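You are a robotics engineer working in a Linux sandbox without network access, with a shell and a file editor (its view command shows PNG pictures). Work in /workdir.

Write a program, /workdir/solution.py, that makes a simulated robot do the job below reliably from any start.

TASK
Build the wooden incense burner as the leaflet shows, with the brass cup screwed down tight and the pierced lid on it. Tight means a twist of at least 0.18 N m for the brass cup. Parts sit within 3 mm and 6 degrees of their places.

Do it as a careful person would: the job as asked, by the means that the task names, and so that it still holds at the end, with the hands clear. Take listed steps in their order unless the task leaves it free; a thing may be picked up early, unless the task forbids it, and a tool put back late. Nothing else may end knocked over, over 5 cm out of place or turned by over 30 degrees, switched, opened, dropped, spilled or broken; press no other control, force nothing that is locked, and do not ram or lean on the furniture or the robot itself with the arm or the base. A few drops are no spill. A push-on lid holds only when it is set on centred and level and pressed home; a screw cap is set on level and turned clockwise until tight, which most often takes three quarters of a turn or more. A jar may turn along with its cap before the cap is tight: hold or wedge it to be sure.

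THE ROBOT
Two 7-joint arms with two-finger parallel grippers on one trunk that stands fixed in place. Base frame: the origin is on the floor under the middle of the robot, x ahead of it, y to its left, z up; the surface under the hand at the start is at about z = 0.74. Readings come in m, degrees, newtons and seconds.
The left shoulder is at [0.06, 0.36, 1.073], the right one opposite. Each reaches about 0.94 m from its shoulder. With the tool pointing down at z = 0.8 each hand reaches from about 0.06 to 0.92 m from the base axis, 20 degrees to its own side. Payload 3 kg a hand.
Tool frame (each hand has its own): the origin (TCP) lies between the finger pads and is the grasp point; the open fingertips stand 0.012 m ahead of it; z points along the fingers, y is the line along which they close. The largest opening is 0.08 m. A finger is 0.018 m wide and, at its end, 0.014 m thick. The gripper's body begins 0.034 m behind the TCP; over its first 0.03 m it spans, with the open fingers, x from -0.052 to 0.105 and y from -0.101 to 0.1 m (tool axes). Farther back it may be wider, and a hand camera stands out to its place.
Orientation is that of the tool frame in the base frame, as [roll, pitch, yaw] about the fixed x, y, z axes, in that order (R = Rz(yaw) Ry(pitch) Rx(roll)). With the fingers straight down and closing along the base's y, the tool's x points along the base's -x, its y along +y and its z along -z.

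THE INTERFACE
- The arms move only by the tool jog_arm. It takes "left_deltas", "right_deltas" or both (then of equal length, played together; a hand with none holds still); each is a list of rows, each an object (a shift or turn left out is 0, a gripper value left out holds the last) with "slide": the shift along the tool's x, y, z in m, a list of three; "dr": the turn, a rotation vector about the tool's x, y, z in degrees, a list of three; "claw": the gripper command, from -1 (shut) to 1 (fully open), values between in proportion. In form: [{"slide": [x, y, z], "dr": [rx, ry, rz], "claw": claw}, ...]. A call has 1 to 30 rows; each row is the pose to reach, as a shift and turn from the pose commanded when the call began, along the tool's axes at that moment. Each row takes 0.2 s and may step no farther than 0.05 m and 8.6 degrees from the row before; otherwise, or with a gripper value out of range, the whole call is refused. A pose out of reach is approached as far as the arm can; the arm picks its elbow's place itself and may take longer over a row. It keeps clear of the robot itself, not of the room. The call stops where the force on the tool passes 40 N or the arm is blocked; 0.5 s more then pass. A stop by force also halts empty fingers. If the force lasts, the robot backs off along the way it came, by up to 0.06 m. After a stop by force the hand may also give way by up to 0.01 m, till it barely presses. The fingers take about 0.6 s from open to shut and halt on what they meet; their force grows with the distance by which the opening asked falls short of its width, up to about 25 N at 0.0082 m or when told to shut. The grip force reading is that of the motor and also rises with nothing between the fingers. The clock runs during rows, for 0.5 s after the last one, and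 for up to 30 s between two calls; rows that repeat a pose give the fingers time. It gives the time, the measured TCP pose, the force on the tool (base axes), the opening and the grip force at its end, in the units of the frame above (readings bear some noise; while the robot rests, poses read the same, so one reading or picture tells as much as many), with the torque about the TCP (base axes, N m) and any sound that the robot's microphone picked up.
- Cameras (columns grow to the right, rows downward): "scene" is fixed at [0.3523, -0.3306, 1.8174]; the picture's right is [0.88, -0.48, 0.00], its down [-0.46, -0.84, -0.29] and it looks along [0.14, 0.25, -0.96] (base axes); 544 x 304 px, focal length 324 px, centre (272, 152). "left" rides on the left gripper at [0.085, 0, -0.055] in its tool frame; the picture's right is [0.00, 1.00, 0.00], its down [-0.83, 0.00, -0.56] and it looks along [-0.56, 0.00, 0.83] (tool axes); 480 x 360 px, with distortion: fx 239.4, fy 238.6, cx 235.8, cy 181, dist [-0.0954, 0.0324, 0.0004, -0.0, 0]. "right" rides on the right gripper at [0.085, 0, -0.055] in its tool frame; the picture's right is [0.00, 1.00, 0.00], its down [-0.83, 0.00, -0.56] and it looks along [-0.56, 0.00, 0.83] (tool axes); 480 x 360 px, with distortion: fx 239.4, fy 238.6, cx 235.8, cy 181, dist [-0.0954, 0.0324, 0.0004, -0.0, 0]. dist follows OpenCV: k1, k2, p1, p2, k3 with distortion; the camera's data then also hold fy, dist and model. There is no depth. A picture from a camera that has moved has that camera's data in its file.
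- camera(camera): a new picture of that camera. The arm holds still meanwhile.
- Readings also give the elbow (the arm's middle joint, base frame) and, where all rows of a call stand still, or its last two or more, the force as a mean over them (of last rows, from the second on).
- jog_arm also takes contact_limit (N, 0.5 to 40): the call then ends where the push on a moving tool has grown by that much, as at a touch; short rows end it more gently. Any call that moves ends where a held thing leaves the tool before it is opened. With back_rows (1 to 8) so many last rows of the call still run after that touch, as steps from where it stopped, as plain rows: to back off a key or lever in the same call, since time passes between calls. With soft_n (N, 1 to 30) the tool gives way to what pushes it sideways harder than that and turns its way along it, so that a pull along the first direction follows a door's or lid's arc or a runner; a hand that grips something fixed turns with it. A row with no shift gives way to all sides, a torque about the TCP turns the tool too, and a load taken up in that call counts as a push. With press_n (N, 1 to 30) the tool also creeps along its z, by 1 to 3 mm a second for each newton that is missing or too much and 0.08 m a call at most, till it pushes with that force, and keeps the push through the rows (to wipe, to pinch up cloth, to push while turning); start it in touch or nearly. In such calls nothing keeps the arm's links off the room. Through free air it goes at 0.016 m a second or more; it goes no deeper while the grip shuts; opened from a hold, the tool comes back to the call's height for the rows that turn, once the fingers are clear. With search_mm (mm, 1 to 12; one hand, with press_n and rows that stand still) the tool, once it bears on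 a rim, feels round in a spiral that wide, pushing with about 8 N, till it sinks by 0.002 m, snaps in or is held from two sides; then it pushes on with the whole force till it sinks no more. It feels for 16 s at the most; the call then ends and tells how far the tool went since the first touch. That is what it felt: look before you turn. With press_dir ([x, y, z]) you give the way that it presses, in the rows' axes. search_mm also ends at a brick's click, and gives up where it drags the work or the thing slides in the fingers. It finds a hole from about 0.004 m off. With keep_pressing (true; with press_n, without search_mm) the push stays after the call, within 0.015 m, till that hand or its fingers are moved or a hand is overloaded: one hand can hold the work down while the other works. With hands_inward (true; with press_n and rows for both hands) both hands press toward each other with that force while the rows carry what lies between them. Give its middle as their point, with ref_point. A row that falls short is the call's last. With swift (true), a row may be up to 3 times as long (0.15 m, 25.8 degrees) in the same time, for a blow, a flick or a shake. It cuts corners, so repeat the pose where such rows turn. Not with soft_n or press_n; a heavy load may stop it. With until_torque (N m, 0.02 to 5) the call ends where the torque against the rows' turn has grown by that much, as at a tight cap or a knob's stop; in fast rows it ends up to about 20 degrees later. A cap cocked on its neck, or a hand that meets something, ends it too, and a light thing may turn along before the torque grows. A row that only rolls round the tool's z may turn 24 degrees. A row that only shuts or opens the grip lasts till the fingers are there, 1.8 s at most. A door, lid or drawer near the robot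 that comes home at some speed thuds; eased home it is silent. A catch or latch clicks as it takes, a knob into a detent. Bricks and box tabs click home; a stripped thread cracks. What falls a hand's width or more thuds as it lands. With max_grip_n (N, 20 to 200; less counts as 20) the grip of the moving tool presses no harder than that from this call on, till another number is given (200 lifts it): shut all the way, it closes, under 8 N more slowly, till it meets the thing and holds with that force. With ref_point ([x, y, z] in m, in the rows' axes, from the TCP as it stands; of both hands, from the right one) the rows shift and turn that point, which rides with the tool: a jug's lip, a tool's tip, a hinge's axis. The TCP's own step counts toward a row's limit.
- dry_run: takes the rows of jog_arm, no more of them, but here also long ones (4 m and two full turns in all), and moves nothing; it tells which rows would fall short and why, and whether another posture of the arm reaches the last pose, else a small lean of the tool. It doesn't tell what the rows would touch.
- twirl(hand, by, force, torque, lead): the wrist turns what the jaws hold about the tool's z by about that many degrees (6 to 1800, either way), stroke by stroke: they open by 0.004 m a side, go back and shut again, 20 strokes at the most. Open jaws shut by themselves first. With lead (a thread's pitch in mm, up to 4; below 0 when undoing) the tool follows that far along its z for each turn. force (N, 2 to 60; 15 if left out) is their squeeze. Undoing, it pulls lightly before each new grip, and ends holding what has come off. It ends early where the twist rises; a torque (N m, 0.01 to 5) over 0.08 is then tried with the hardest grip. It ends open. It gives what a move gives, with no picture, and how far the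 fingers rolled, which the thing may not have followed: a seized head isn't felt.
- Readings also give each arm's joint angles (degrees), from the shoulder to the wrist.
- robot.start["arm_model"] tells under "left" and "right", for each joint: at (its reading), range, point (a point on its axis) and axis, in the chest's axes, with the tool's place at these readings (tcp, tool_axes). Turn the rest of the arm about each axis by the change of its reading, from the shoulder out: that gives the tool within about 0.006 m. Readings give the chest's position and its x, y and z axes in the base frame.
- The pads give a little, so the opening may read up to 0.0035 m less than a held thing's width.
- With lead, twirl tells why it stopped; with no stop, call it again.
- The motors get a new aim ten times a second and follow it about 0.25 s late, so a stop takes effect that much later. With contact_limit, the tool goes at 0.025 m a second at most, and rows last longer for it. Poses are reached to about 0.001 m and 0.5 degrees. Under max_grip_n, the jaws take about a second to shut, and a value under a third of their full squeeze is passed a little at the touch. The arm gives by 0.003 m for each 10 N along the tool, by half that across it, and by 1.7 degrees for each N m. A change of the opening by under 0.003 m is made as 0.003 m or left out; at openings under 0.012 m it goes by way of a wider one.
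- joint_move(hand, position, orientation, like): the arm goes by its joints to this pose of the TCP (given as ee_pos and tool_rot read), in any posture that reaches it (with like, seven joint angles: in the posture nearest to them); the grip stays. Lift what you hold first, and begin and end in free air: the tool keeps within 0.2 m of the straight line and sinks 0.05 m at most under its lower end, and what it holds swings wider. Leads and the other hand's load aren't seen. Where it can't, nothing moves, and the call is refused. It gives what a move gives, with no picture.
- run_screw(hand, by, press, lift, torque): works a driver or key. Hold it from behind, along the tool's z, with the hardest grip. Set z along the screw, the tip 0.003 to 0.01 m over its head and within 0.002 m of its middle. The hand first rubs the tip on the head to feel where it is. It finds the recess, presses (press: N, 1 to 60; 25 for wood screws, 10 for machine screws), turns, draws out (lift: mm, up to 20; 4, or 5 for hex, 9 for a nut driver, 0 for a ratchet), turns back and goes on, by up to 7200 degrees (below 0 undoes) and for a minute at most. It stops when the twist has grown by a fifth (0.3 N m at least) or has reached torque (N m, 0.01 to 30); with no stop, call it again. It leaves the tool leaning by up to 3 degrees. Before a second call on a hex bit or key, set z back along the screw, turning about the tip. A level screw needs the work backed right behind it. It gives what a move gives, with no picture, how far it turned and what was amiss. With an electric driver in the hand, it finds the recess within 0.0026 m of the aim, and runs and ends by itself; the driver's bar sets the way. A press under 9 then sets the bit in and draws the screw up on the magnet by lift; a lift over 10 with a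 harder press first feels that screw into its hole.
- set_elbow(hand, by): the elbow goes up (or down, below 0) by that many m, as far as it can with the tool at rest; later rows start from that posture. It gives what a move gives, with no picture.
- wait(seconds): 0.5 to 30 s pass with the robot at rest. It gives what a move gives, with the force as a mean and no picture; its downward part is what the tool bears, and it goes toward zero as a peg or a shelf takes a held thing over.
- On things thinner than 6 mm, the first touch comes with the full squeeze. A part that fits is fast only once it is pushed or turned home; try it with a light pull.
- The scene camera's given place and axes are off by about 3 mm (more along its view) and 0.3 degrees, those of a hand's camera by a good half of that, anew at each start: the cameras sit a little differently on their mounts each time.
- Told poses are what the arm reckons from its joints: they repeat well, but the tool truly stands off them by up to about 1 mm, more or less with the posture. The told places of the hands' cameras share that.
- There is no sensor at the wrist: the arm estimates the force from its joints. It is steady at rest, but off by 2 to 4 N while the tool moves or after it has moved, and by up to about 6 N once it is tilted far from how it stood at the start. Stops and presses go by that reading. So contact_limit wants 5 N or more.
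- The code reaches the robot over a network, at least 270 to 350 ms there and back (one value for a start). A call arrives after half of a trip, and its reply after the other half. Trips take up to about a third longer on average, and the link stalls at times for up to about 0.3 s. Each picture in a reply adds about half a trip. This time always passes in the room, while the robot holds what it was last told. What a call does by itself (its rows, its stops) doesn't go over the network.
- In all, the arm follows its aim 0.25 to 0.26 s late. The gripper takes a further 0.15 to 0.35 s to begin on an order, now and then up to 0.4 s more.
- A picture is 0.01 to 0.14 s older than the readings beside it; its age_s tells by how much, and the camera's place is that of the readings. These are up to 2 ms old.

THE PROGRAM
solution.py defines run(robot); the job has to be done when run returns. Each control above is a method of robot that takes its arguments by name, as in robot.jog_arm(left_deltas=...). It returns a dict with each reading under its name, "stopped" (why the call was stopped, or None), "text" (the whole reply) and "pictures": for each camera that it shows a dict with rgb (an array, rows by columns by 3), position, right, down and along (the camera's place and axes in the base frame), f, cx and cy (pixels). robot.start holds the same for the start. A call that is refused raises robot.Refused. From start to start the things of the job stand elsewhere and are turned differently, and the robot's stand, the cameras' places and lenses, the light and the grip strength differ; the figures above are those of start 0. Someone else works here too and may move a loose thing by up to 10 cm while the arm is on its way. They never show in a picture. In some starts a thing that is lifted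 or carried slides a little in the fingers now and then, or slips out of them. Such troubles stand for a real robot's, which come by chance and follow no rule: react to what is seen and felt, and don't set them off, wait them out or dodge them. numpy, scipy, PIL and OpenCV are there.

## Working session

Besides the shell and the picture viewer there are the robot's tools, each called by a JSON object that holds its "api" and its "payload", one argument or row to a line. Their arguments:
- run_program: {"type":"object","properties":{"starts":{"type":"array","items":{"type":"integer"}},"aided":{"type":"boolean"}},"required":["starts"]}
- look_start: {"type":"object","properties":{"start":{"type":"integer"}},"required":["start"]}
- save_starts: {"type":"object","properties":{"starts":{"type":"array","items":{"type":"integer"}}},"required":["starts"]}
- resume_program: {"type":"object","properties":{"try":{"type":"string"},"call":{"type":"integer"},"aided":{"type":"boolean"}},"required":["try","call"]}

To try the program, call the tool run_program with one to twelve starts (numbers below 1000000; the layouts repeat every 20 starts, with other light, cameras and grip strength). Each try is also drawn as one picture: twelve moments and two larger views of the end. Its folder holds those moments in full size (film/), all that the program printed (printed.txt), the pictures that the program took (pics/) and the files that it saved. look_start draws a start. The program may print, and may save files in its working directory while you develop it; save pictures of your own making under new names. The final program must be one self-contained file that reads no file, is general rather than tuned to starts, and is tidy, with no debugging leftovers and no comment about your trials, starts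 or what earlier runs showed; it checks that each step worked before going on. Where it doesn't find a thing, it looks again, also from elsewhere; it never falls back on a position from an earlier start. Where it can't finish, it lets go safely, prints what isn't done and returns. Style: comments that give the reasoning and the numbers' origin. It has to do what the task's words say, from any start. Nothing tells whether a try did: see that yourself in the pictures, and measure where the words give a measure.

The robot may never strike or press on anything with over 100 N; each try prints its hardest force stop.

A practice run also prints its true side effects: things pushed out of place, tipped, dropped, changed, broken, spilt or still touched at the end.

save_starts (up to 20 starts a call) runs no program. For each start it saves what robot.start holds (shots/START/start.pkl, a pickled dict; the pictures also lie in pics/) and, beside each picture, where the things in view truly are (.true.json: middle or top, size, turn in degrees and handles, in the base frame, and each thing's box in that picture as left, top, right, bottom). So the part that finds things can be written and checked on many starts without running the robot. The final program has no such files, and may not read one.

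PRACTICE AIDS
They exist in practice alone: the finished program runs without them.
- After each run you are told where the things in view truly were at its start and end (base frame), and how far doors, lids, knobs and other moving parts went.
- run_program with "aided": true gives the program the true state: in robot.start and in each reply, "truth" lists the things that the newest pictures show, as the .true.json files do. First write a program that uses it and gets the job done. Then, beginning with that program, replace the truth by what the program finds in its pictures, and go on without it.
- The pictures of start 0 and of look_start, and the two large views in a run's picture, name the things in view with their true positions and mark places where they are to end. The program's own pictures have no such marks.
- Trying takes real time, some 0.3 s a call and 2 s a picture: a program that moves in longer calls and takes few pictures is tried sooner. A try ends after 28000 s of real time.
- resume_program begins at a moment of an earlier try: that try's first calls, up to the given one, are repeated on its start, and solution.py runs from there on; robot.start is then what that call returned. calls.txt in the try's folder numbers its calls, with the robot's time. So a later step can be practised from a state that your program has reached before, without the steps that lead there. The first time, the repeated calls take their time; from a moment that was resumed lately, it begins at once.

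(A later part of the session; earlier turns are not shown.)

```bash
cd /workdir && ls && cat build.sh && wc -l src/*.py && cat xk.py
```

```text
__pycache__
aided.py
base.py
build.sh
cal1.py
cal2.py
cal3.py
cal4.py
cams.pkl
crop.py
dev.py
devlog.py
e1.py
ed.py
feat.pkl
geo.py
hem.pkl
lay.py
lg.sh
lp.py
mont.py
names.py
pics
runs
shots
solution.py
solution_final_v1.py
src
src_ctx2
src_ctx4
src_ctx5
src_ctx6
src_ctx8a
start0
t1.py
t10.py
t11.py
t12.py
t13.py
t14.py
t15.py
t16.py
t17.py
t18.py
t19.py
t2.py
t20.py
t21.py
t22.py
t23.py
t24.py
t25.py
t26.py
t27.py
t28.py
t29.py
t3.py
t30.py
t31.py
t32.py
t33.py
t34.py
t35.py
t36.py
t37.py
t38.py
t39.py
t4.py
t40.py
t41.py
t42.py
t43.py
t44.py
t45.py
t5.py
t6.py
t7.py
t8.py
t9.py
v
x1.py
xb.sh
xd.py
xi.py
xj.py
xk.py
xr.py
xs.py
#!/bin/bash
# build.sh [final]  : dev build has log.txt + pkl pictures; final strips #DEV lines
cd /workdir
if [ "$1" = final ]; then cat src/*.py | grep -v '#DEV$' > solution.py; else cat src/*.py devlog.py $1 > solution.py; fi
python -m py_compile solution.py && wc -l solution.py
  280 src/a_shapes.py
  462 src/b_vision.py
  223 src/c_hands.py
  234 src/d_table.py
  817 src/e_build.py
 2016 total

# drop injection at a random moment of a carry; WHICH = {(part, nth fetch)}; STOP = end after the pillars
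WHICH = {('pillar', 0), ('pillar', 2), ('pillar', 4), ('pillar', 6)}; STOP = True
_cnt = {}; _arm = [None]; _rng = [None]
_fetch = Builder.fetch
def _fe(s, name):
    if _rng[0] is None: _rng[0] = np.random.default_rng(int(s.hands[0].robot.start['pictures']['left']['rgb'].sum()))
    _arm[0] = None; _fetch(s, name)
    k = _cnt[name] = _cnt.get(name, -1) + 1
    if (name, k) in WHICH: _arm[0] = int(_rng[0].integers(0, 24 if name == 'pillar' else 16))
Builder.fetch = _fe
_play = Hand.play
def _pl(s, poses, opening=None, **o):
    if _arm[0] is None or opening is not None: return _play(s, poses, opening, **o)
    if _arm[0] >= len(poses) and 'contact_limit' not in o:
        _arm[0] -= len(poses); return _play(s, poses, opening, **o)
    k = min(_arm[0], len(poses) - 1, 15); _arm[0] = None
    poses = (poses + [poses[-1]] * 3)[:k + 4]; rows = s.rows(poses)
    for r in list(rows.values())[0][k:]: r['claw'] = min((s.width + .006) / .04 - 1, 1)
    s.reply = s.robot.jog_arm(**rows); s.aim = poses[-1]; s.follow_aim(True); log('INJECT', k, s.pose)
    raise Setback("INJECTED slip")
Hand.play = _pl
class _Done(Exception): pass
if STOP:
    def _add(s, name): raise _Done
    Builder.add = _add
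    _run2 = run
    def run(robot):
        try: _run2(robot)
        except _Done: print('PILLARS DONE')
```

```bash
cd /workdir && cat src/e_build.py
```

```text
# ---------------------------------------------------------------- ways to grip

# Height and width of the pillar's upper collar, of the cup's wall above the crown's rim and
# of the lid's knob.
HOLDS = {"pillar": (56 * MM, 17 * MM), "cup": (44 * MM, 53 * MM), "lid": (44 * MM, 15 * MM)}
# More holds on a part that lies: where along it and how far beside it (mm), how far askew to
# either side, the most that it is wide there (mm), and how unwelcome the less sure hold is.
LYING_HOLDS = {"pillar": [(56, 0, 0, 17, 40), (60, 0, 0, 17, 55), (56, 0, 35, 30, 60),
                          (35, 0, 90, 70, 70), (35, 4, 90, 70, 85), (35, 0, 80, 70, 85)],
               "cup": [(44, 0, 0, 53, 40), (40, 0, 20, 66, 60)],
               "lid": [(44, 0, 0, 15, 40), (11, 0, 0, 55, 40), (14, 0, 30, 60, 60),
                       (20, 0, 60, 60, 140)]}
# Tilts from which a part that is let go on the table still falls back upright.
RIGHTS_ITSELF = {"pillar": (0,), "crown": (0,), "cup": (0, 15), "lid": (0, 20, 38)}

# A pose of the tool with the jaws' opening on the way there, how unwelcome it is, the width
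# that the jaws should find or the seat that the part should get to, and how far aside of it
# the hand comes down and goes up.
Option = namedtuple("Option", "tool opening penalty width seat aside",
                    defaults=(0, 0, None, np.zeros(3)))


def backed(tool, by):
    return tool @ Pose(-UP * by)


def above(option, height):
    return option.tool.shifted(option.aside).at_height(height)


def room(option, points):
    """The hand's least clearance at an option and on the way to it."""
    tool = option.tool
    away = tool.shifted(option.aside).raised(length(option.aside))
    way = [tool, backed(tool, 0.035), backed(tool, 0.07), tool.raised(0.02), away.raised(0.04),
           away.raised(0.09)]
    return min(clearance(pose, option.opening, points) for pose in way)


def grasp(tool, width, penalty):
    return Option(tool, min(width + 20 * MM, 0.08), penalty, width)


def grasps(name, pose):
    """The ways to grip a part that rests in that pose."""
    if name == "crown":
        # The crown is wider than the jaws, so they pinch a wall, which flares by 21.5 degrees.
        return [grasp(pose @ hand_pose(turn(UP, yaw) @ [0, 46.5 * side * MM, 32 * MM], yaw,
                                       (-21.5 * side, 0, 0)), 8 * MM, 0)
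                for yaw in range(0, 360, 90) for side in (-1, 1)]
    height, width = HOLDS[name]
    if pose.tilt > UPSIDE_DOWN:
        # Only the cup can stand on its head.  Any nearer its rim, the palm would meet its base.
        return [grasp(hand_pose(pose(UP * 26 * MM), yaw, (0, lean, 0)), width, 45 - lean)
                for yaw in range(0, 360, 15) for lean in (45, 25, 0, -25)]
    if pose.tilt > LYING:
        return lying_grasps(name, pose)
    # Slantwise to the rack, the next pillar is neither in the fingers' nor in the camera's way.
    yaws = (55, 125, 235, 305) if name == "pillar" and pose.height > 0.01 else range(0, 360, 15)
    return [grasp(pose @ hand_pose(UP * height, yaw, (0, lean, 0)), width, abs(lean))
            for yaw in yaws for lean in (0, -22, 22)]


def lying_grasps(name, pose):
    """A hand that leans toward a lying part's top can stand it up by leaning the other way.

    Where there is no room for that, any other grip at least fetches it out into the open.
    """
    def over(point, yaw, lean):
        tool = hand_pose(point, yaw, (0, lean, 0))
        lowest = abs(tool.R[2]) @ [9, 0, 12] * MM        # the corner of a fingertip
        floor = max(tool.height - width / 2, 0) if name == "pillar" else 0
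        return tool.at_height(max(tool.height, floor + lowest + 1.3 * MM))

    height, width = HOLDS[name]
    holds = [(UP * height, 0, 0, 45, width, 0)]
    holds += [(UP * along * MM, beside * MM, skew + about, lean, span * MM, penalty + abs(lean) / 3)
              for along, beside, angle, span, penalty in LYING_HOLDS[name]
              for skew in {-angle, angle} for about in (0, 180) for lean in (0, -25, 25, -45, 45)]
    body = pose(SHAPES[name].dots)
    for point, beside, skew, lean, span, penalty in holds:
        for end in (pose, pose @ END_OVER_END) if name == "pillar" else (pose,):
            place = end(point) + beside * np.cross(UP, end.axis)
            tool = over(place, bearing(end.axis) + skew, lean)
            option = grasp(tool, span, penalty)
            # The part's own body, such as the lid's rim, may be in the palm's way.
            if clearance(tool, option.opening, body) > MM:
                # Leaving along its own axis, a leant hand can draw a part out from under the crown.
                yield option._replace(aside=tool.axis * [-0.07, -0.07, 0])


def detours(start, goal, centre, radius):
    """The turning points of the two ways that keep that far from a centre, but for their ends."""
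    ends = start - centre, goal - centre
    first, last = (np.degrees(np.arccos(min(radius / length(end[:2]), 0.8))) for end in ends)
    for sense in (1, -1):
        sweep = sense * (bearing(ends[1]) - bearing(ends[0])) % 360
        yield [centre + radius * turn(UP, bearing(ends[0]) + sense * angle)[:, 0]
               for angle in np.arange(first, sweep - last, 15)]


# ---------------------------------------------------------------- building

# How far above its seat a part first meets the burner: the pillar's peg, the rod through the
# crown's floor, the rod in the cup's base, the lid's lip.
FIRST_TOUCH = {"pillar": 10 * MM, "crown": 25 * MM, "cup": 6 * MM, "lid": 7.5 * MM}
LOW = 80 * MM            # a part carried so high clears the loose ones, and can't fall far
CUP_OPENING = 63 * MM    # any wider, and a finger beside the mounted cup meets the crown
HOLD_DOWN_N = 9          # so pressed, the burner only turns along at 0.5 N m; unpressed at 0.2
TIGHT_NM = 0.22          # the 0.18 N m asked for, and some to spare
# Hand positions from which the cameras, tipped 15 degrees downward, cover the table.
LOOKOUTS = [(0.45, -0.33), (0.47, -0.08), (0.47, 0.18), (0.62, -0.45), (0.62, -0.2),
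            (0.6, 0.05), (0.62, 0.38), (0.38, 0.35), (0.38, -0.2)]


class Builder:
    """Takes the leaflet's steps one by one, and keeps track of what is built and what is held."""

    def __init__(self, robot):
        self.hands = [Hand(robot, "left"), Hand(robot, "right")]
        self.hand = self.hands[1]    # one hand works at a time
        self.table = Table()
        self.holes = list(PILLAR_SEATS)
        self.later = ["crown", "cup", "screwing", "lid"]     # the leaflet's steps after the pillars
        self.counted = True          # whether it is certain which holes are empty
        self.part = None             # name of the part in the fingers
        self.grip = None             # its pose in the tool's frame
        self.taken = None            # the tool's pose when it was gripped
        self.misses = 0              # how often it has failed to go home
        self.chosen, self.failed = [], []    # the tool pose last chosen; those that led nowhere

    def use(self, hand):
        left, right = self.hands
        (right if hand is left else left).park()
        self.hand = hand

    def hand_for(self, pose):
        if self.hand.stretch(pose) > REACH:
            self.use(min(self.hands, key=lambda hand: hand.stretch(pose)))
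        return self.hand

    def lose(self, name):
        """A part isn't where it should be: it may have fallen, even onto the pillars."""
        self.table.tumbled.add(name)
        self.counted = False

    # ------------------------------------------------------------ looking

    def look(self, wanted=None):
        view = self.hand.look()
        self.table.update(view, wanted, [self.measure_grip(view)] if self.part else [])

    def measure_grip(self, view):
        held = measure_held(view, SHAPES[self.part], self.grip, list(self.table.things.values()))
        log('held', self.part, held, view.tool.inverse() @ held.pose)  #DEV
        if self.hand.width < 2 * MM or held.score < 0.3:
            raise Setback(f"the {self.part} isn't where it should be in the fingers")
        before, self.grip = self.grip, view.tool.inverse() @ held.pose
        # A pillar that leans by 2 degrees wedges in its hole and springs out when it is let go.
        # No picture tells its lean that well, so one that has slid is stood down and taken anew.
        if self.part == "pillar" and length(self.grip.p - before.p) > 3 * MM:
            raise Setback("the pillar has slid in the fingers")
        return held

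    def search(self, name, found):
        """Looks from one place after another, the nearest first, until found() holds."""
        places = list(LOOKOUTS)
        if name == "pillar":
            places += [tuple(thing.middle[:2]) for other, thing in self.table.things.items()
                       if other in ("rack", "burner")]
        while not found():
            if not places:
                self.lose(name)
                raise Setback(f"the {name} is nowhere to be seen")
            x, y = min(places, key=lambda xy: length(xy - self.hand.pose.p[:2]))
            places.remove((x, y))
            pose = hand_pose([x, y, TABLE_Z + HIGH], 0, (0, 15, 0))
            if not self.part:
                self.use(self.hands[int(y < 0)])
            if self.hand.stretch(pose) < REACH:
                self.hand.travel(pose, None if self.part else 0.08)
                self.look()

    def find(self, name):
        self.search(name, lambda: name in self.table.things)
        return self.table.things[name]

    def look_at(self, point, side):
        """A picture of a point from within easy reach, with the wrist turned by side degrees."""
        spot = Pose(point).at_height(self.carry_height() + 0.07)
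        hand = self.hand_for(spot)
        stretch, outward = hand.stretch(spot), unit((spot.p - hand.shoulder) * [1, 1, 0])
        spot = spot.shifted(outward * (np.clip(stretch, 0.42, 0.68) - stretch))
        tool = hand_pose(spot.p, hand.middle_yaw(spot) + side * hand.side)
        hand.travel(tool @ Pose([0.04, 0, 0]), 0.08)
        return hand.look()

    def pin_down(self, name):
        """One picture doesn't tell if a fallen part lies on the table or higher up; three do."""
        table = self.table
        point, views, sightings = table.things[name].middle, [], []
        for side in (-40, 20, 80):
            views.append(self.look_at(point, side))
            table.update(views[-1], name)
            seen = table.things.get(name)
            if seen and length(seen.middle - point) < 0.07:
                sightings.append((views[-1].pose.p, seen))
        if not sightings:
            raise Moved(f"the {name} isn't where it seemed to be")
        pose = triangulate(views, sightings, table.lookalikes(name), table.others(name))
        if name == "pillar" and pose.tilt > 90:
            pose = pose @ END_OVER_END
        table.things[name] = grounded(SHAPES[name], pose)
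        log('pinned', pose, (pose(SHAPES[name].middle) / MM).round(1), table.things[name])  #DEV

    def loose(self, name):
        """The known parts of that name that wait, in the order in which to take them."""
        strays = [thing for other, thing in self.table.things.items() if other == name]
        if name != "pillar":
            return strays
        burner = self.table.last_seen["burner"]
        racked = sorted(self.table.racked, key=lambda part: length(part.middle - burner.middle))
        # A stray comes first, unless it lies so near the rack's pillars that they are in the way.
        hemmed_in = any(stray.pose.tilt > LYING and length(stray.middle - part.middle) < 0.08
                        for stray in strays for part in racked)
        return racked + strays if hemmed_in else strays + racked

    # ------------------------------------------------------------ choosing the hand's pose

    def carry_height(self):
        """The height at which a held part's underside clears the burner, with room to slide."""
        return self.table.shapes["burner"].corners[:, 2].max() + 25 * MM

    def cost(self, option, points):
        """How unwelcome an option is, counted like millimetres of missing room."""
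        hand, tool = self.hand, option.tool
        wrist = hand.wrist_turn(tool)
        possible = abs(wrist) < 135 and table_gap(tool, option.opening) > 0
        gap = room(option, points) if possible else 0
        if gap <= 0:
            return np.inf
        # The elbow nears its stops unless the wrist is 0.4 to 0.72 m from the shoulder.
        strain = abs(length(backed(tool, WRIST_BACK).p - hand.shoulder) - 0.56) - 0.16
        failures = sum(difference(tool, failed) < 20 for failed in self.failed)
        # A far turn of the wrist takes the whole arm round with it, the more the hand leans.
        wound = abs(wrist - 25 * hand.side) / 25 * max(1, angle_between(tool.axis, -UP) / 8 - 2)
        cramped = 60 * ramp(hand.wrist_gap(tool, points), 0.03, 0) + 40 * ramp(gap, 3 * MM, 0)
        return (option.penalty - min(gap / MM, 20) + wound + cramped + 200 * max(strain, 0)
                + 30 * failures)

    def choose(self, options, height, without=None):
        """The best option that the hand can get to, down from that height; or None."""
        points = self.table.obstacles(without)
        ranked = sorted(((self.cost(option, points), option) for option in options),
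                        key=lambda entry: entry[0])
        for cost, option in ranked[:40]:
            tool = option.tool
            if cost < np.inf and self.hand.reaches(above(option, height), backed(tool, 0.07), tool):
                log('choose', self.hand.name, round(cost, 1), round(self.hand.wrist_turn(option.tool)), option.tool, sum(c < np.inf for c, _ in ranked))  #DEV
                self.chosen = [tool]
                return option
        log('no choice', self.hand.name, sum(c < np.inf for c, _ in ranked))  #DEV
        return None

    # ------------------------------------------------------------ carrying

    def least_heights(self, poses, floor):
        """How low the hand can pass each pose, with itself and its part above the floor."""
        hand, part = self.hand, self.grip(SHAPES[self.part].dots)
        points = self.table.tall_obstacles()
        tree, heights = KDTree(points), []
        for tool in poses:
            lowest = min(table_gap(tool, hand.width), tool(part)[:, 2].min() - TABLE_Z)
            tool = tool.raised(floor - lowest)
            # Over its hole, a pillar is 28 mm from the rod and a finger 13 mm.
            while tool.height < HIGH and (tree.query(tool(part))[0].min() < 22 * MM
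                                          or clearance(tool, hand.width, points) < 10 * MM
                                          or hand.wrist_gap(tool, points) < 30 * MM):
                tool = tool.raised(10 * MM)
            heights.append(tool.height)
        return np.array(heights)

    def sidestep(self, tool):
        """A pillar waits beside its hole: one that falls right into it can wedge and spring out."""
< truncated lines 285-503 >
..." in self.table.things:
                moved = (pose @ seat).inverse() @ self.table.things["burner"].pose @ seat
                slid = length(self.grip.inverse().p - hold.p)
                if length(moved.p) < 8 * MM and abs(wrap(moved.yaw)) < 5 and slid < 5 * MM:
                    return option.seat
        raise Moved("the burner isn't where it was")

    def compare(self, seat):
        """The held part's pose and that of its seat, both from one new picture."""
        view = self.hand.look()
        held = self.measure_grip(view)
        seen = self.table.refit(view, "burner", [held])
        if not seen:
            raise Moved("the burner isn't where it was")
        # The burner stands level, whatever slight tilt its fit has taken on.
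        goal = Pose((seen.pose @ seat).p, turn(UP, seen.pose.yaw) @ seat.R)
        log('compare', seen, 'off', ((held.pose.p - goal.p) @ view.tool.R / MM).round(1))  #DEV
        return held.pose, goal if self.part == "crown" else without_spin(goal, held.pose)

    def align(self, seat):
        """Centres the part 5 mm above its first touch; gives the way down to its seat."""
        gap = FIRST_TOUCH[self.part] + 5 * MM
        self.hand.creep((self.table.things["burner"].pose @ seat).raised(gap) @ self.grip.inverse())
        # After a miss, aim 0.8 mm aside, another way each time, in case the picture misleads.
        aside = turn(UP, 137 * self.misses)[0] * 0.8 * MM * (self.misses > 1)
        for _ in range(6):
            held, goal = self.compare(seat)
            shift, angles = goal.raised(gap).p + aside - held.p, rotvec(goal.R @ held.R.T)
            if length(shift[:2]) < 0.6 * MM and length(angles) < 0.7:
                return gap - shift[2]
            if length(shift[:2]) > 12 * MM:
                raise Moved("the burner isn't where it was")
            # The joints stick by about 0.5 mm and then overshoot, so go only most of the way.
            nudge = Pose(held.p + 0.8 * shift, rotmat(0.8 * angles) @ held.R) @ held.inverse()
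            self.hand.go(nudge @ self.hand.aim, step=5 * MM)
        return gap - 0.2 * shift[2]

    def push_down(self, way):
        # The lid's blunt lip sticks on the cup's rim if it is 1 mm off; while it turns, it slides
        # in from 2 mm off.  Clockwise, so that it can't loosen the cup.
        spin = turn(UP, -45 if self.part == "lid" else 0)
        aim = self.hand.aim
        centre = aim(self.grip.p)
        self.hand.feel(Pose(centre, spin).raised(-way) @ aim.shifted(-centre))

    def join(self, seat):
        """Sets the held part into its seat and sees that it is home; keeps hold of it."""
        hand = self.hand
        seat = self.hover_at(seat)
        way = self.align(seat)
        before = self.grip
        for _ in range(2):                           # a brush on the way can end a push early
            self.push_down(way + 3 * MM)             # 3 mm past the seat make a push of 10 N
            log('push', hand.reading('wrist_force'), hand.reply['stopped'])  #DEV
            held, goal = self.compare(seat)
            way = held.height - goal.height
            centred = length((held.p - goal.p)[:2]) < 3 * MM and held.tilt < 4
            if way < 1.9 * MM or not centred:
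                break
        if way >= 1.9 * MM or not centred:
            self.misses += 1
            raise Setback(f"the {self.part} didn't go home")
        self.misses = 0
        # If the seat has drawn the part's lower end aside, the hand follows to right it.
        drawn = hand.aim.R @ (self.grip.p - before.p) * [1, 1, 0]
        if length(drawn) > 0.8 * MM:
            hand.go(hand.aim.shifted(drawn))
            self.compare(seat)  #DEV

    # ------------------------------------------------------------ checking

    def inspect(self, sides, extra=None):
        """Pictures of the burner, each with its fit; extra is a shape that may stand on it.

        A side is a turn of the wrist, or None for a picture from where the hand is.
        """
        for side in sides:
            pose = self.find("burner").pose
            view = self.hand.look() if side is None else self.look_at(pose.p, side)
            burner = self.table.refit(view, "burner", [Thing(extra, pose)] if extra else [])
            if burner:
                yield view, burner
            else:
                self.table.update(view, "burner")

    def sits(self, name, seat, sides=(None, 50, -10, 20)):
        """Whether a part is seen in its seat; in doubt, the hand looks from other sides too."""
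        for view, burner in self.inspect(sides, SHAPES[name].placed(seat)):
            goal = burner.pose @ seat
            part = fit([view], Thing(SHAPES[name], goal), SEATED, [burner])
            log('sits', name, burner, part, 'off', ((part.pose.p - goal.p) @ view.tool.R / MM).round(1), round(shows_through(view, burner, part), 2))  #DEV
            # The lid's outline also fits the open cup, but then the cup's inside shows through.
            least = max(0.4, shows_through(view, burner, part) + 0.15)
            if part.score > least and length(part.pose.p - goal.p) < 2.5 * MM:
                return True
        return False

    def confirm(self, name, seat):
        if not self.sits(name, seat):
            self.lose(name)
            raise Setback(f"the {name} didn't stay in its seat")

    def count_pillars(self):
        """Sees which holes are empty: whatever falls on a pillar can knock it out."""
        self.table.model_burner(SHAPES["uncounted foot"])
        scores, astray = [], set()
        for view, foot in self.inspect((20, -20, 60)):
            pillars = pillars_in(view, Thing(SHAPES["foot"], foot.pose), PILLAR_SEATS)
            scores.append([pillar.score for pillar in pillars])
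            log('count', foot, np.round(scores[-1], 2), [round(length(p.pose.p - foot.pose(s.p)) / MM, 1) for p, s in zip(pillars, PILLAR_SEATS)])  #DEV
            # One that has slipped may have dropped into a hole, or may stand just beside it.
            for seat, pillar in zip(PILLAR_SEATS, pillars):
                offset = length(pillar.pose.p - foot.pose(seat.p))
                if pillar.score > PILLAR_SHOWS and offset > 3 * MM:
                    astray.add(seat)
            holes = [seat for seat, best in zip(PILLAR_SEATS, np.max(scores, 0))
                     if best < PILLAR_SHOWS or (seat in astray and seat in self.holes)]
            if holes == self.holes:
                break
            self.table.tumbled.add("pillar")
        if not scores:
            raise Moved("the burner isn't where it was")
        self.holes = holes
        filled = [SHAPES["pillar"].placed(seat) for seat in PILLAR_SEATS if seat not in holes]
        self.table.model_burner(sum(filled, SHAPES["foot"]))

    def take_stock(self):
        """Counts the pillars and seeks a missing one at once, as it may lie in the hand's way."""
        table = self.table
        self.count_pillars()
        table.forget_strays_on_foot()                # they may be in a hole after all
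        table.sought |= set(self.todo())
        with suppress(Setback):                      # it may show once the others are gone
            self.search("pillar", lambda: "pillar" in table.things
                        or len(table.racked) >= len(self.holes))
        self.counted = True

    # ------------------------------------------------------------ screwing

    def twist(self, angle):
        """Turns the cup clockwise, pressing down; gives the torque against the turn."""
        hand = self.hand
        steps = np.linspace(0, -angle, int(np.ceil(angle / 8)) + 1)[1:]
        poses = [Pose(hand.aim.p, turn(UP, step) @ hand.aim.R) for step in steps]
        stopped = hand.play(poses, press_n=HOLD_DOWN_N)
        if stopped:
            raise Setback(f"the cup couldn't be turned ({stopped})")
        return hand.reading("moment")[2]

    def stroke_start(self):
        """The grip on the mounted cup, with the wrist wound back for a stroke of 240 degrees."""
        centre = self.find("burner").pose.at_height(SCREWED_DOWN.p[2] + 46 * MM)
        return hand_pose(centre.p, self.hand_for(centre).middle_yaw(centre) + 122)

    def look_at_cup(self):
        """Goes above the start of a stroke and measures the burner, following it if it moves."""
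        for _ in range(4):
            tool = self.stroke_start()
            self.hand.travel(tool.raised(45 * MM), CUP_OPENING)
            view = self.hand.look()
            cup = Thing(SHAPES["cup"], self.table.things["burner"].pose @ SCREWED_DOWN)
            burner = self.table.refit(view, "burner", [cup])
            if not burner:
                self.table.update(view, "burner")
            elif length((burner.pose.p - tool.p)[:2]) < 8 * MM:
                return
        raise Moved("the burner isn't where it was")

    def grip_mounted_cup(self):
        tool = self.stroke_start()
        self.hand.travel(tool.raised(28 * MM), CUP_OPENING)
        self.hand.creep(tool)
        self.hand.grip(0)
        if abs(self.hand.width - HOLDS["cup"][1]) > 7 * MM:
            raise Setback("the fingers didn't close on the cup")

    def stroke(self, free, step):
        """Turns the gripped cup in steps as far as the wrist goes; tells whether it resisted.

        free collects the torque readings while it turns freely, which give their zero.
        """
        hand = self.hand
        lowest = hand.pose.height - 4 * MM           # the fingers may slide down toward the crown
        while hand.wrist_turn(hand.pose) > -105 and hand.pose.height > lowest:
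            torque = self.twist(step)
            log('tw', len(free), torque, hand.pose, hand.reading('wrist_force'))  #DEV
            # One reading is off by up to 0.25 N m, so the mean of eight has to bear it out.
            enough = TIGHT_NM + (np.median(free) if len(free) > 5 else 0.2)
            if torque < enough:
                free.append(torque)
                continue
            checks = [self.twist(2) for _ in range(8)]
            log('checks', round(enough, 2), checks)  #DEV
            if np.mean(checks) > enough:
                return True
        return False

    def tighten(self):
        """Turns until the cup is felt to resist and is seen to drag the burner round with it.

        If the burner stands too firmly for that, it has to resist in two strokes running.
        """
        free, resisted = [], 0
        self.look_at_cup()
        for _ in range(14):                          # twice the thread's four turns
            self.grip_mounted_cup()
            yaw = self.table.things["burner"].pose.yaw
            # Small steps once it has resisted, so as not to drag the burner far round.
            resisted = resisted + 1 if self.stroke(free, 4 if resisted else 16) else 0
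            self.hand.grip(CUP_OPENING)
            self.look_at_cup()
            dragged = wrap(yaw - self.table.last_seen["burner"].pose.yaw, 90)
            log('dragged', dragged, resisted)  #DEV
            if resisted and (abs(dragged) > 3 or resisted > 1):
                self.confirm("cup", SCREWED_DOWN)
                self.table.add_to_burner("cup", SCREWED_DOWN)
                return
        raise Setback("the cup doesn't get tight")

    # ------------------------------------------------------------ the leaflet's steps

    def put_on(self, name):
        """Fetches a part, joins it to the burner and lets go; gives its seat."""
        if not self.part:
            self.fetch(name)
        # The far holes first, so that no pillar stands between the camera and the next.
        pose = self.table.last_seen["burner"].pose
        seat = SEATS.get(name) or max(self.holes, key=lambda hole: self.hand.stretch(pose @ hole))
        self.join(seat)
        self.let_go(min(self.release_opening(), CUP_OPENING))
        self.confirm(name, seat)
        return seat

    def add_pillar(self):
        seat = self.put_on("pillar")
        self.table.add_to_burner("pillar", seat)
        self.holes.remove(seat)
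        self.counted = bool(self.holes)              # count them once more before the crown

    def add(self, name):
        # A part that got lost right over the burner may have dropped into its seat.
        missing = name in self.table.tumbled and not (self.part or self.loose(name))
        if not (missing and self.sits(name, SEATS[name], (20,))):
            self.put_on(name)
        if name != "cup":
            self.table.add_to_burner(name, SEATS[name])

    def todo(self):
        return ["pillar"] * len(self.holes) + self.later

    def advance(self):
        """Does the next step."""
        if not self.counted and "crown" in self.later:
            self.take_stock()
        self.table.sought = {"burner", "rack", *self.todo()}
        if self.holes:
            self.add_pillar()
        elif self.later[0] == "screwing":
            self.tighten()
            self.later.pop(0)
        else:
            self.add(self.later[0])
            self.later.pop(0)

    def back_off(self, keep_hold):
        """After a setback: up and clear of everything, and what is held goes on the table."""
        hand = self.hand
        if self.part:
            hand.grip(0)
            if hand.width < 2 * MM:
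                self.lose(self.part)
                self.part = None
        if self.part:
            self.lift(self.sidestep(hand.aim))
            if not keep_hold:
                self.set_down()
        else:
            hand.grip(self.release_opening())
            hand.rise(self.carry_height() + 60 * MM)
            self.look()
            hand.unwind()

    def insist(self, step, *arguments):
        """Tries a step until it works, ten times at the most."""
        setback, self.failed = None, []
        for _ in range(10):
            try:
                if setback:
                    self.back_off(isinstance(setback, Moved))
                step(*arguments)
                return True
            except (Setback, self.hand.robot.Refused) as reason:
                print(f"Setback: {reason}.")
                setback = reason
                self.failed += self.chosen
        return False

    def survey(self):
        self.search("whole kit", lambda: set(SEARCHES) - {"pillar"} <= set(self.table.things))

    def build(self):
        """Gives the steps that are not done."""
        going = self.insist(self.survey) or "burner" in self.table.last_seen
        for _ in range(16):                          # eight steps, and pillars that are knocked out
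            if going and self.todo():
                going = self.insist(self.advance)
        if not going:
            self.insist(self.back_off, False)
        self.insist(self.hand.park)
        return self.todo()


def run(robot):
    todo = Builder(robot).build()
    print(f"Not done: {', '.join(todo)}." if todo else "The incense burner is built.")
```

```bash
cd /workdir && sed -n 283,506p src/e_build.py
```

```text
    def sidestep(self, tool):
        """A pillar waits beside its hole: one that falls right into it can wedge and spring out."""
        outward = unit((tool.p - self.table.last_seen["burner"].pose.p) * [1, 1, 0])
        return outward * (15 * MM if self.part == "pillar" else 0)

    def lift(self, aside):
        self.hand.rise(self.least_heights([self.hand.aim.shifted(aside)], LOW)[0], aside)

    def way_to(self, goal, floor):
        """Poses that take the held part to above the goal, as low as what is in the way allows."""
        def way_through(points):
            stations = [Pose(point, goal.R).at_height(hand.aim.height) for point in points]
            poses = [hand.aim, *hand.route(stations, 0.025)]
            least = self.least_heights(poses, floor)
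            least[0] = max(least[0], hand.aim.height)
            # Up a step early and down a step late, by 20 mm a step.
            steps = abs(np.subtract.outer(*[np.arange(len(poses))] * 2))
            heights = (least - 20 * MM * np.maximum(steps - 1, 0)).max(1)
            return [*map(Pose.at_height, poses, heights), goal.at_height(least[-1])]

        hand, centre = self.hand, self.table.last_seen["burner"].pose.p
        rounds = [points for points in detours(hand.aim.p, goal.p, centre, 0.09)
                  if points and all(map(hand.at_ease, points))]
        # Rather round the burner than over it: from twice the height, a pillar that slips does
        # several times the harm, and may bounce off the table.
        return min((way_through([*points, goal.p]) for points in [[], *rounds]),
                   key=lambda way: sum(pose.height ** 4 for pose in way))

    # ------------------------------------------------------------ picking up, setting down

    def fetch(self, name):
        """Takes a part; one that doesn't stand upright is first stood on the table."""
        for _ in range(4):
            if self.pick(name).pose.tilt < 2:
                return
            self.set_down()
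        raise Setback(f"the {name} won't stand")

    def pick(self, name):
        """Grips a part and lifts it; gives the part as it stood."""
        known, option = self.hover_over(name)
        thing, option = self.close_in(name, known, option)
        hand = self.hand
        lying = thing.pose.tilt > LYING and name != "crown"
        hand.creep(option.tool, 4 * MM if lying else 0)              # a fingertip meets the table
        hand.grip(0)
        log('grip', name, hand.width, hand.pose.inverse() @ thing.pose)  #DEV
        least = 4 * MM if lying else option.width - 6 * MM           # the pads give
        if not least < hand.width < option.width + 2 * MM:
            self.let_go(option.opening)
            self.table.tumbled.add(name)
            raise Setback(f"the fingers didn't close on the {name}")
        grip = hand.pose.inverse() @ thing.pose
        if lying and hand.width < 20 * MM:                           # it now lies along the pads
            grip = Pose(R=swing(grip.axis, grip.axis * [1, 0, 1])) @ grip
        if name == "pillar" and grip.inverse().p[2] < 35 * MM:
            grip = grip @ END_OVER_END
        self.part, self.grip, self.taken = name, grip, hand.pose
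        # Soon away from over the rack, where a falling pillar would knock the others about.
        aside = (-0.06, 0, 0) if known in self.table.racked else option.aside
        self.table.remove(name, known)
        self.lift(aside)
        return thing

    def hover_over(self, name):
        """Goes above a part and looks; follows it if someone has moved it meanwhile."""
        self.find("burner")
        self.search(name, lambda: self.loose(name))
        height = self.carry_height() + 30 * MM
        for _ in range(4):
            known = self.table.things.get(name)
            fallen = known and name != "crown" and (name == "pillar" or known.pose.tilt > LYING)
            if fallen:
                self.pin_down(name)
            thing, option = self.choose_grasp(name, height)
            self.hand.travel(above(option, height), option.opening)
            if fallen and thing not in self.table.racked:
                return thing, option
            self.look("rack" if thing in self.table.racked else name)
            expected = thing.middle
            thing = min(self.loose(name), key=lambda p: length(p.middle - expected), default=None)
            if thing is None:
                break
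            shift = (thing.middle - expected) * [1, 1, 0]
            option = option._replace(tool=option.tool.shifted(shift))
            if length(shift) < 8 * MM and room(option, self.table.obstacles(thing)) > 0:
                return thing, option
        raise Moved(f"the {name} isn't where it was")

    def choose_grasp(self, name, height):
        """Best with the hand that reaches both the part and the burner with ease."""
        for thing in self.loose(name):
            ends = thing.pose, self.table.last_seen["burner"].pose
            for hand in sorted(self.hands, key=lambda hand: max(map(hand.stretch, ends))):
                self.use(hand)
                option = self.choose(grasps(name, thing.pose), height, thing)
                if option:
                    return thing, option
        if name == "pillar" and name in self.table.things:
            self.make_room(self.table.things[name])
        else:
            self.table.pass_over(name)
        raise Setback(f"neither hand had a free way to the {name}")

    def make_room(self, pillar):
        """Moves the loose part that hems a fallen pillar in, if there is one."""
        gaps = {name: length(thing.middle - pillar.middle)
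                for name, thing in self.table.things.items() if name in SEATS}
        if min(gaps.values(), default=1) < 0.11:
            self.pick(min(gaps, key=gaps.get))
            self.set_down()
        else:
            self.table.pass_over("pillar")

    def close_in(self, name, thing, option):
        """A last look from 35 mm before the grip; gives the part and the grip as seen there."""
        self.hand.go(backed(option.tool, 70 * MM))
        self.hand.creep(backed(option.tool, 35 * MM))
        seen = self.table.close_up(self.hand.look(), name, thing)
        log('close', name, seen)  #DEV
        if seen.score < FOUND or length(seen.middle - thing.middle) > 8 * MM:
            raise Moved(f"the {name} isn't where it was")
        nearest = min(grasps(name, seen.pose), key=lambda new: difference(new.tool, option.tool))
        if difference(nearest.tool, option.tool) > 25:
            raise Moved(f"the {name} has turned")
        self.hand.go(backed(nearest.tool, 30 * MM))
        return seen, nearest

    def release_opening(self):
        return min(self.hand.width + 11 * MM, 0.08)

    def let_go(self, opening):
        self.part = None
        self.hand.grip(opening)
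        self.hand.go(backed(self.hand.aim, 40 * MM), step=10 * MM)

    def resting_places(self):
        """A spread of good spots for the held part, each with how unwelcome it is."""
        burner = self.table.last_seen["burner"].pose
        builders = [hand for hand in self.hands if hand.stretch(burner) < REACH]
        radius = length(SHAPES[self.part].corners[:, :2]).max()
        places = []
        for spot, gap in self.table.free_spots():
            if gap > radius + 25 * MM and self.hand.at_ease(spot):
                cramped = max(radius + 0.1 - gap, 0) / MM        # room for a hand at any yaw
                handy = any(hand.at_ease(spot) for hand in builders)
                way = length((spot - self.hand.pose.p)[:2])
                places.append((spot, cramped + 20 * way + 60 * (not handy)))
        return sorted(places, key=lambda place: place[1])[:60:2]

    def ways_to_set_down(self, lean):
        """Poses of the hand, at that lean, in which the held part just touches a free spot."""
        corners = self.grip(SHAPES[self.part].corners)
        for spot, penalty in self.resting_places():
            outward = unit((spot - self.hand.shoulder) * [1, 1, 0])
            for yaw in range(0, 360, 30):
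                tool = hand_pose(spot, yaw, lean)
                # Leaning outward, away from the shoulder, is what the wrist does best.
                yield Option(tool.raised(TABLE_Z - tool(corners)[:, 2].min()),
                             self.release_opening(), penalty - 10 * tool.axis @ outward)

    def choose_set_down(self, height):
        """Upright, or tilted no more than it recovers from; else where it can be stood up next."""
        lean = yaw_and_lean(self.grip.inverse())[1]
        for slack in RIGHTS_ITSELF[self.part]:
            eased = lean - unit(lean) * min(slack, length(lean))
            option = self.choose(self.ways_to_set_down(eased), height)
            if option:
                return option
        points = self.table.obstacles()
        options = []
        lean = yaw_and_lean(self.taken)[1]
        if (self.taken @ self.grip).tilt > UPSIDE_DOWN:
            lean = (0, -30, 0)                           # onto its side, as far as the camera lets
        for option in self.ways_to_set_down(lean):
            next_grasp = next(iter(grasps(self.part, option.tool @ self.grip)))
            options.append(option._replace(penalty=option.penalty + self.cost(next_grasp, points)))
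        # With no room anywhere else, it goes back to where it was.
        return self.choose(options, height) or Option(self.taken, self.release_opening())

    def set_down(self):
        """Puts the held part on a free spot of the table and looks how it stands."""
        hand, name = self.hand, self.part
        option = self.choose_set_down(LOW + 55 * MM)
        tool = option.tool
        hand.follow([*self.way_to(tool, LOW), tool.raised(30 * MM)])     # it may have slid so far
        hand.feel(tool.raised(-1.5 * MM), 8)
        log('down', hand.pose, hand.reading('wrist_force'), hand.reply['stopped'])  #DEV
        self.table.put(name, tool @ self.grip)
        self.let_go(option.opening)
        upright = hand_pose(tool.p, yaw_and_lean(tool)[0])
        hand.travel(upright.at_height(self.carry_height() + 55 * MM))
        self.look(name)
        hand.unwind()

    # ------------------------------------------------------------ joining

    def hover_at(self, seat):
        """Carries the part over a seat and looks; gives the seat, turned as suits the hand."""
        yaws = range(0, 360, 90) if self.part == "crown" else np.arange(22.5, 360, 45)
        seats = [seat @ Pose(R=turn(UP, yaw)) for yaw in yaws]
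        if self.part != "crown":
            self.grip = without_spin(self.grip, Pose(R=DOWN))
        floor = LOW if self.part == "pillar" else self.carry_height()
        for _ in range(5):
            hold = self.grip.inverse()
            pose = self.find("burner").pose
            option = self.choose([Option(pose @ place @ hold, self.release_opening(), seat=place)
                                  for place in seats], floor + hold.p[2])
            if not option:
                raise Setback(f"held like this, the {self.part} can't be brought to its seat")
            way = self.way_to(option.tool.shifted(self.sidestep(option.tool)), floor)
            log('way', *[f'{length((t.p - pose.p)[:2]) / MM:.0f}@{t.height / MM:.0f}' for t in way])  #DEV
            afar = [tool for tool in way if length((tool.p - pose.p)[:2]) > 0.12]
            if floor == LOW and length((way[0].p - pose.p)[:2]) > 0.18:
                self.hand.follow(afar)               # someone may have moved the burner in the way
                self.look()
                continue
            self.hand.follow(way)
            self.look("burner")
            if "burner" in self.table.things:
                moved = (pose @ seat).inverse() @ self.table.things["burner"].pose @ seat
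                slid = length(self.grip.inverse().p - hold.p)
                if length(moved.p) < 8 * MM and abs(wrap(moved.yaw)) < 5 and slid < 5 * MM:
```

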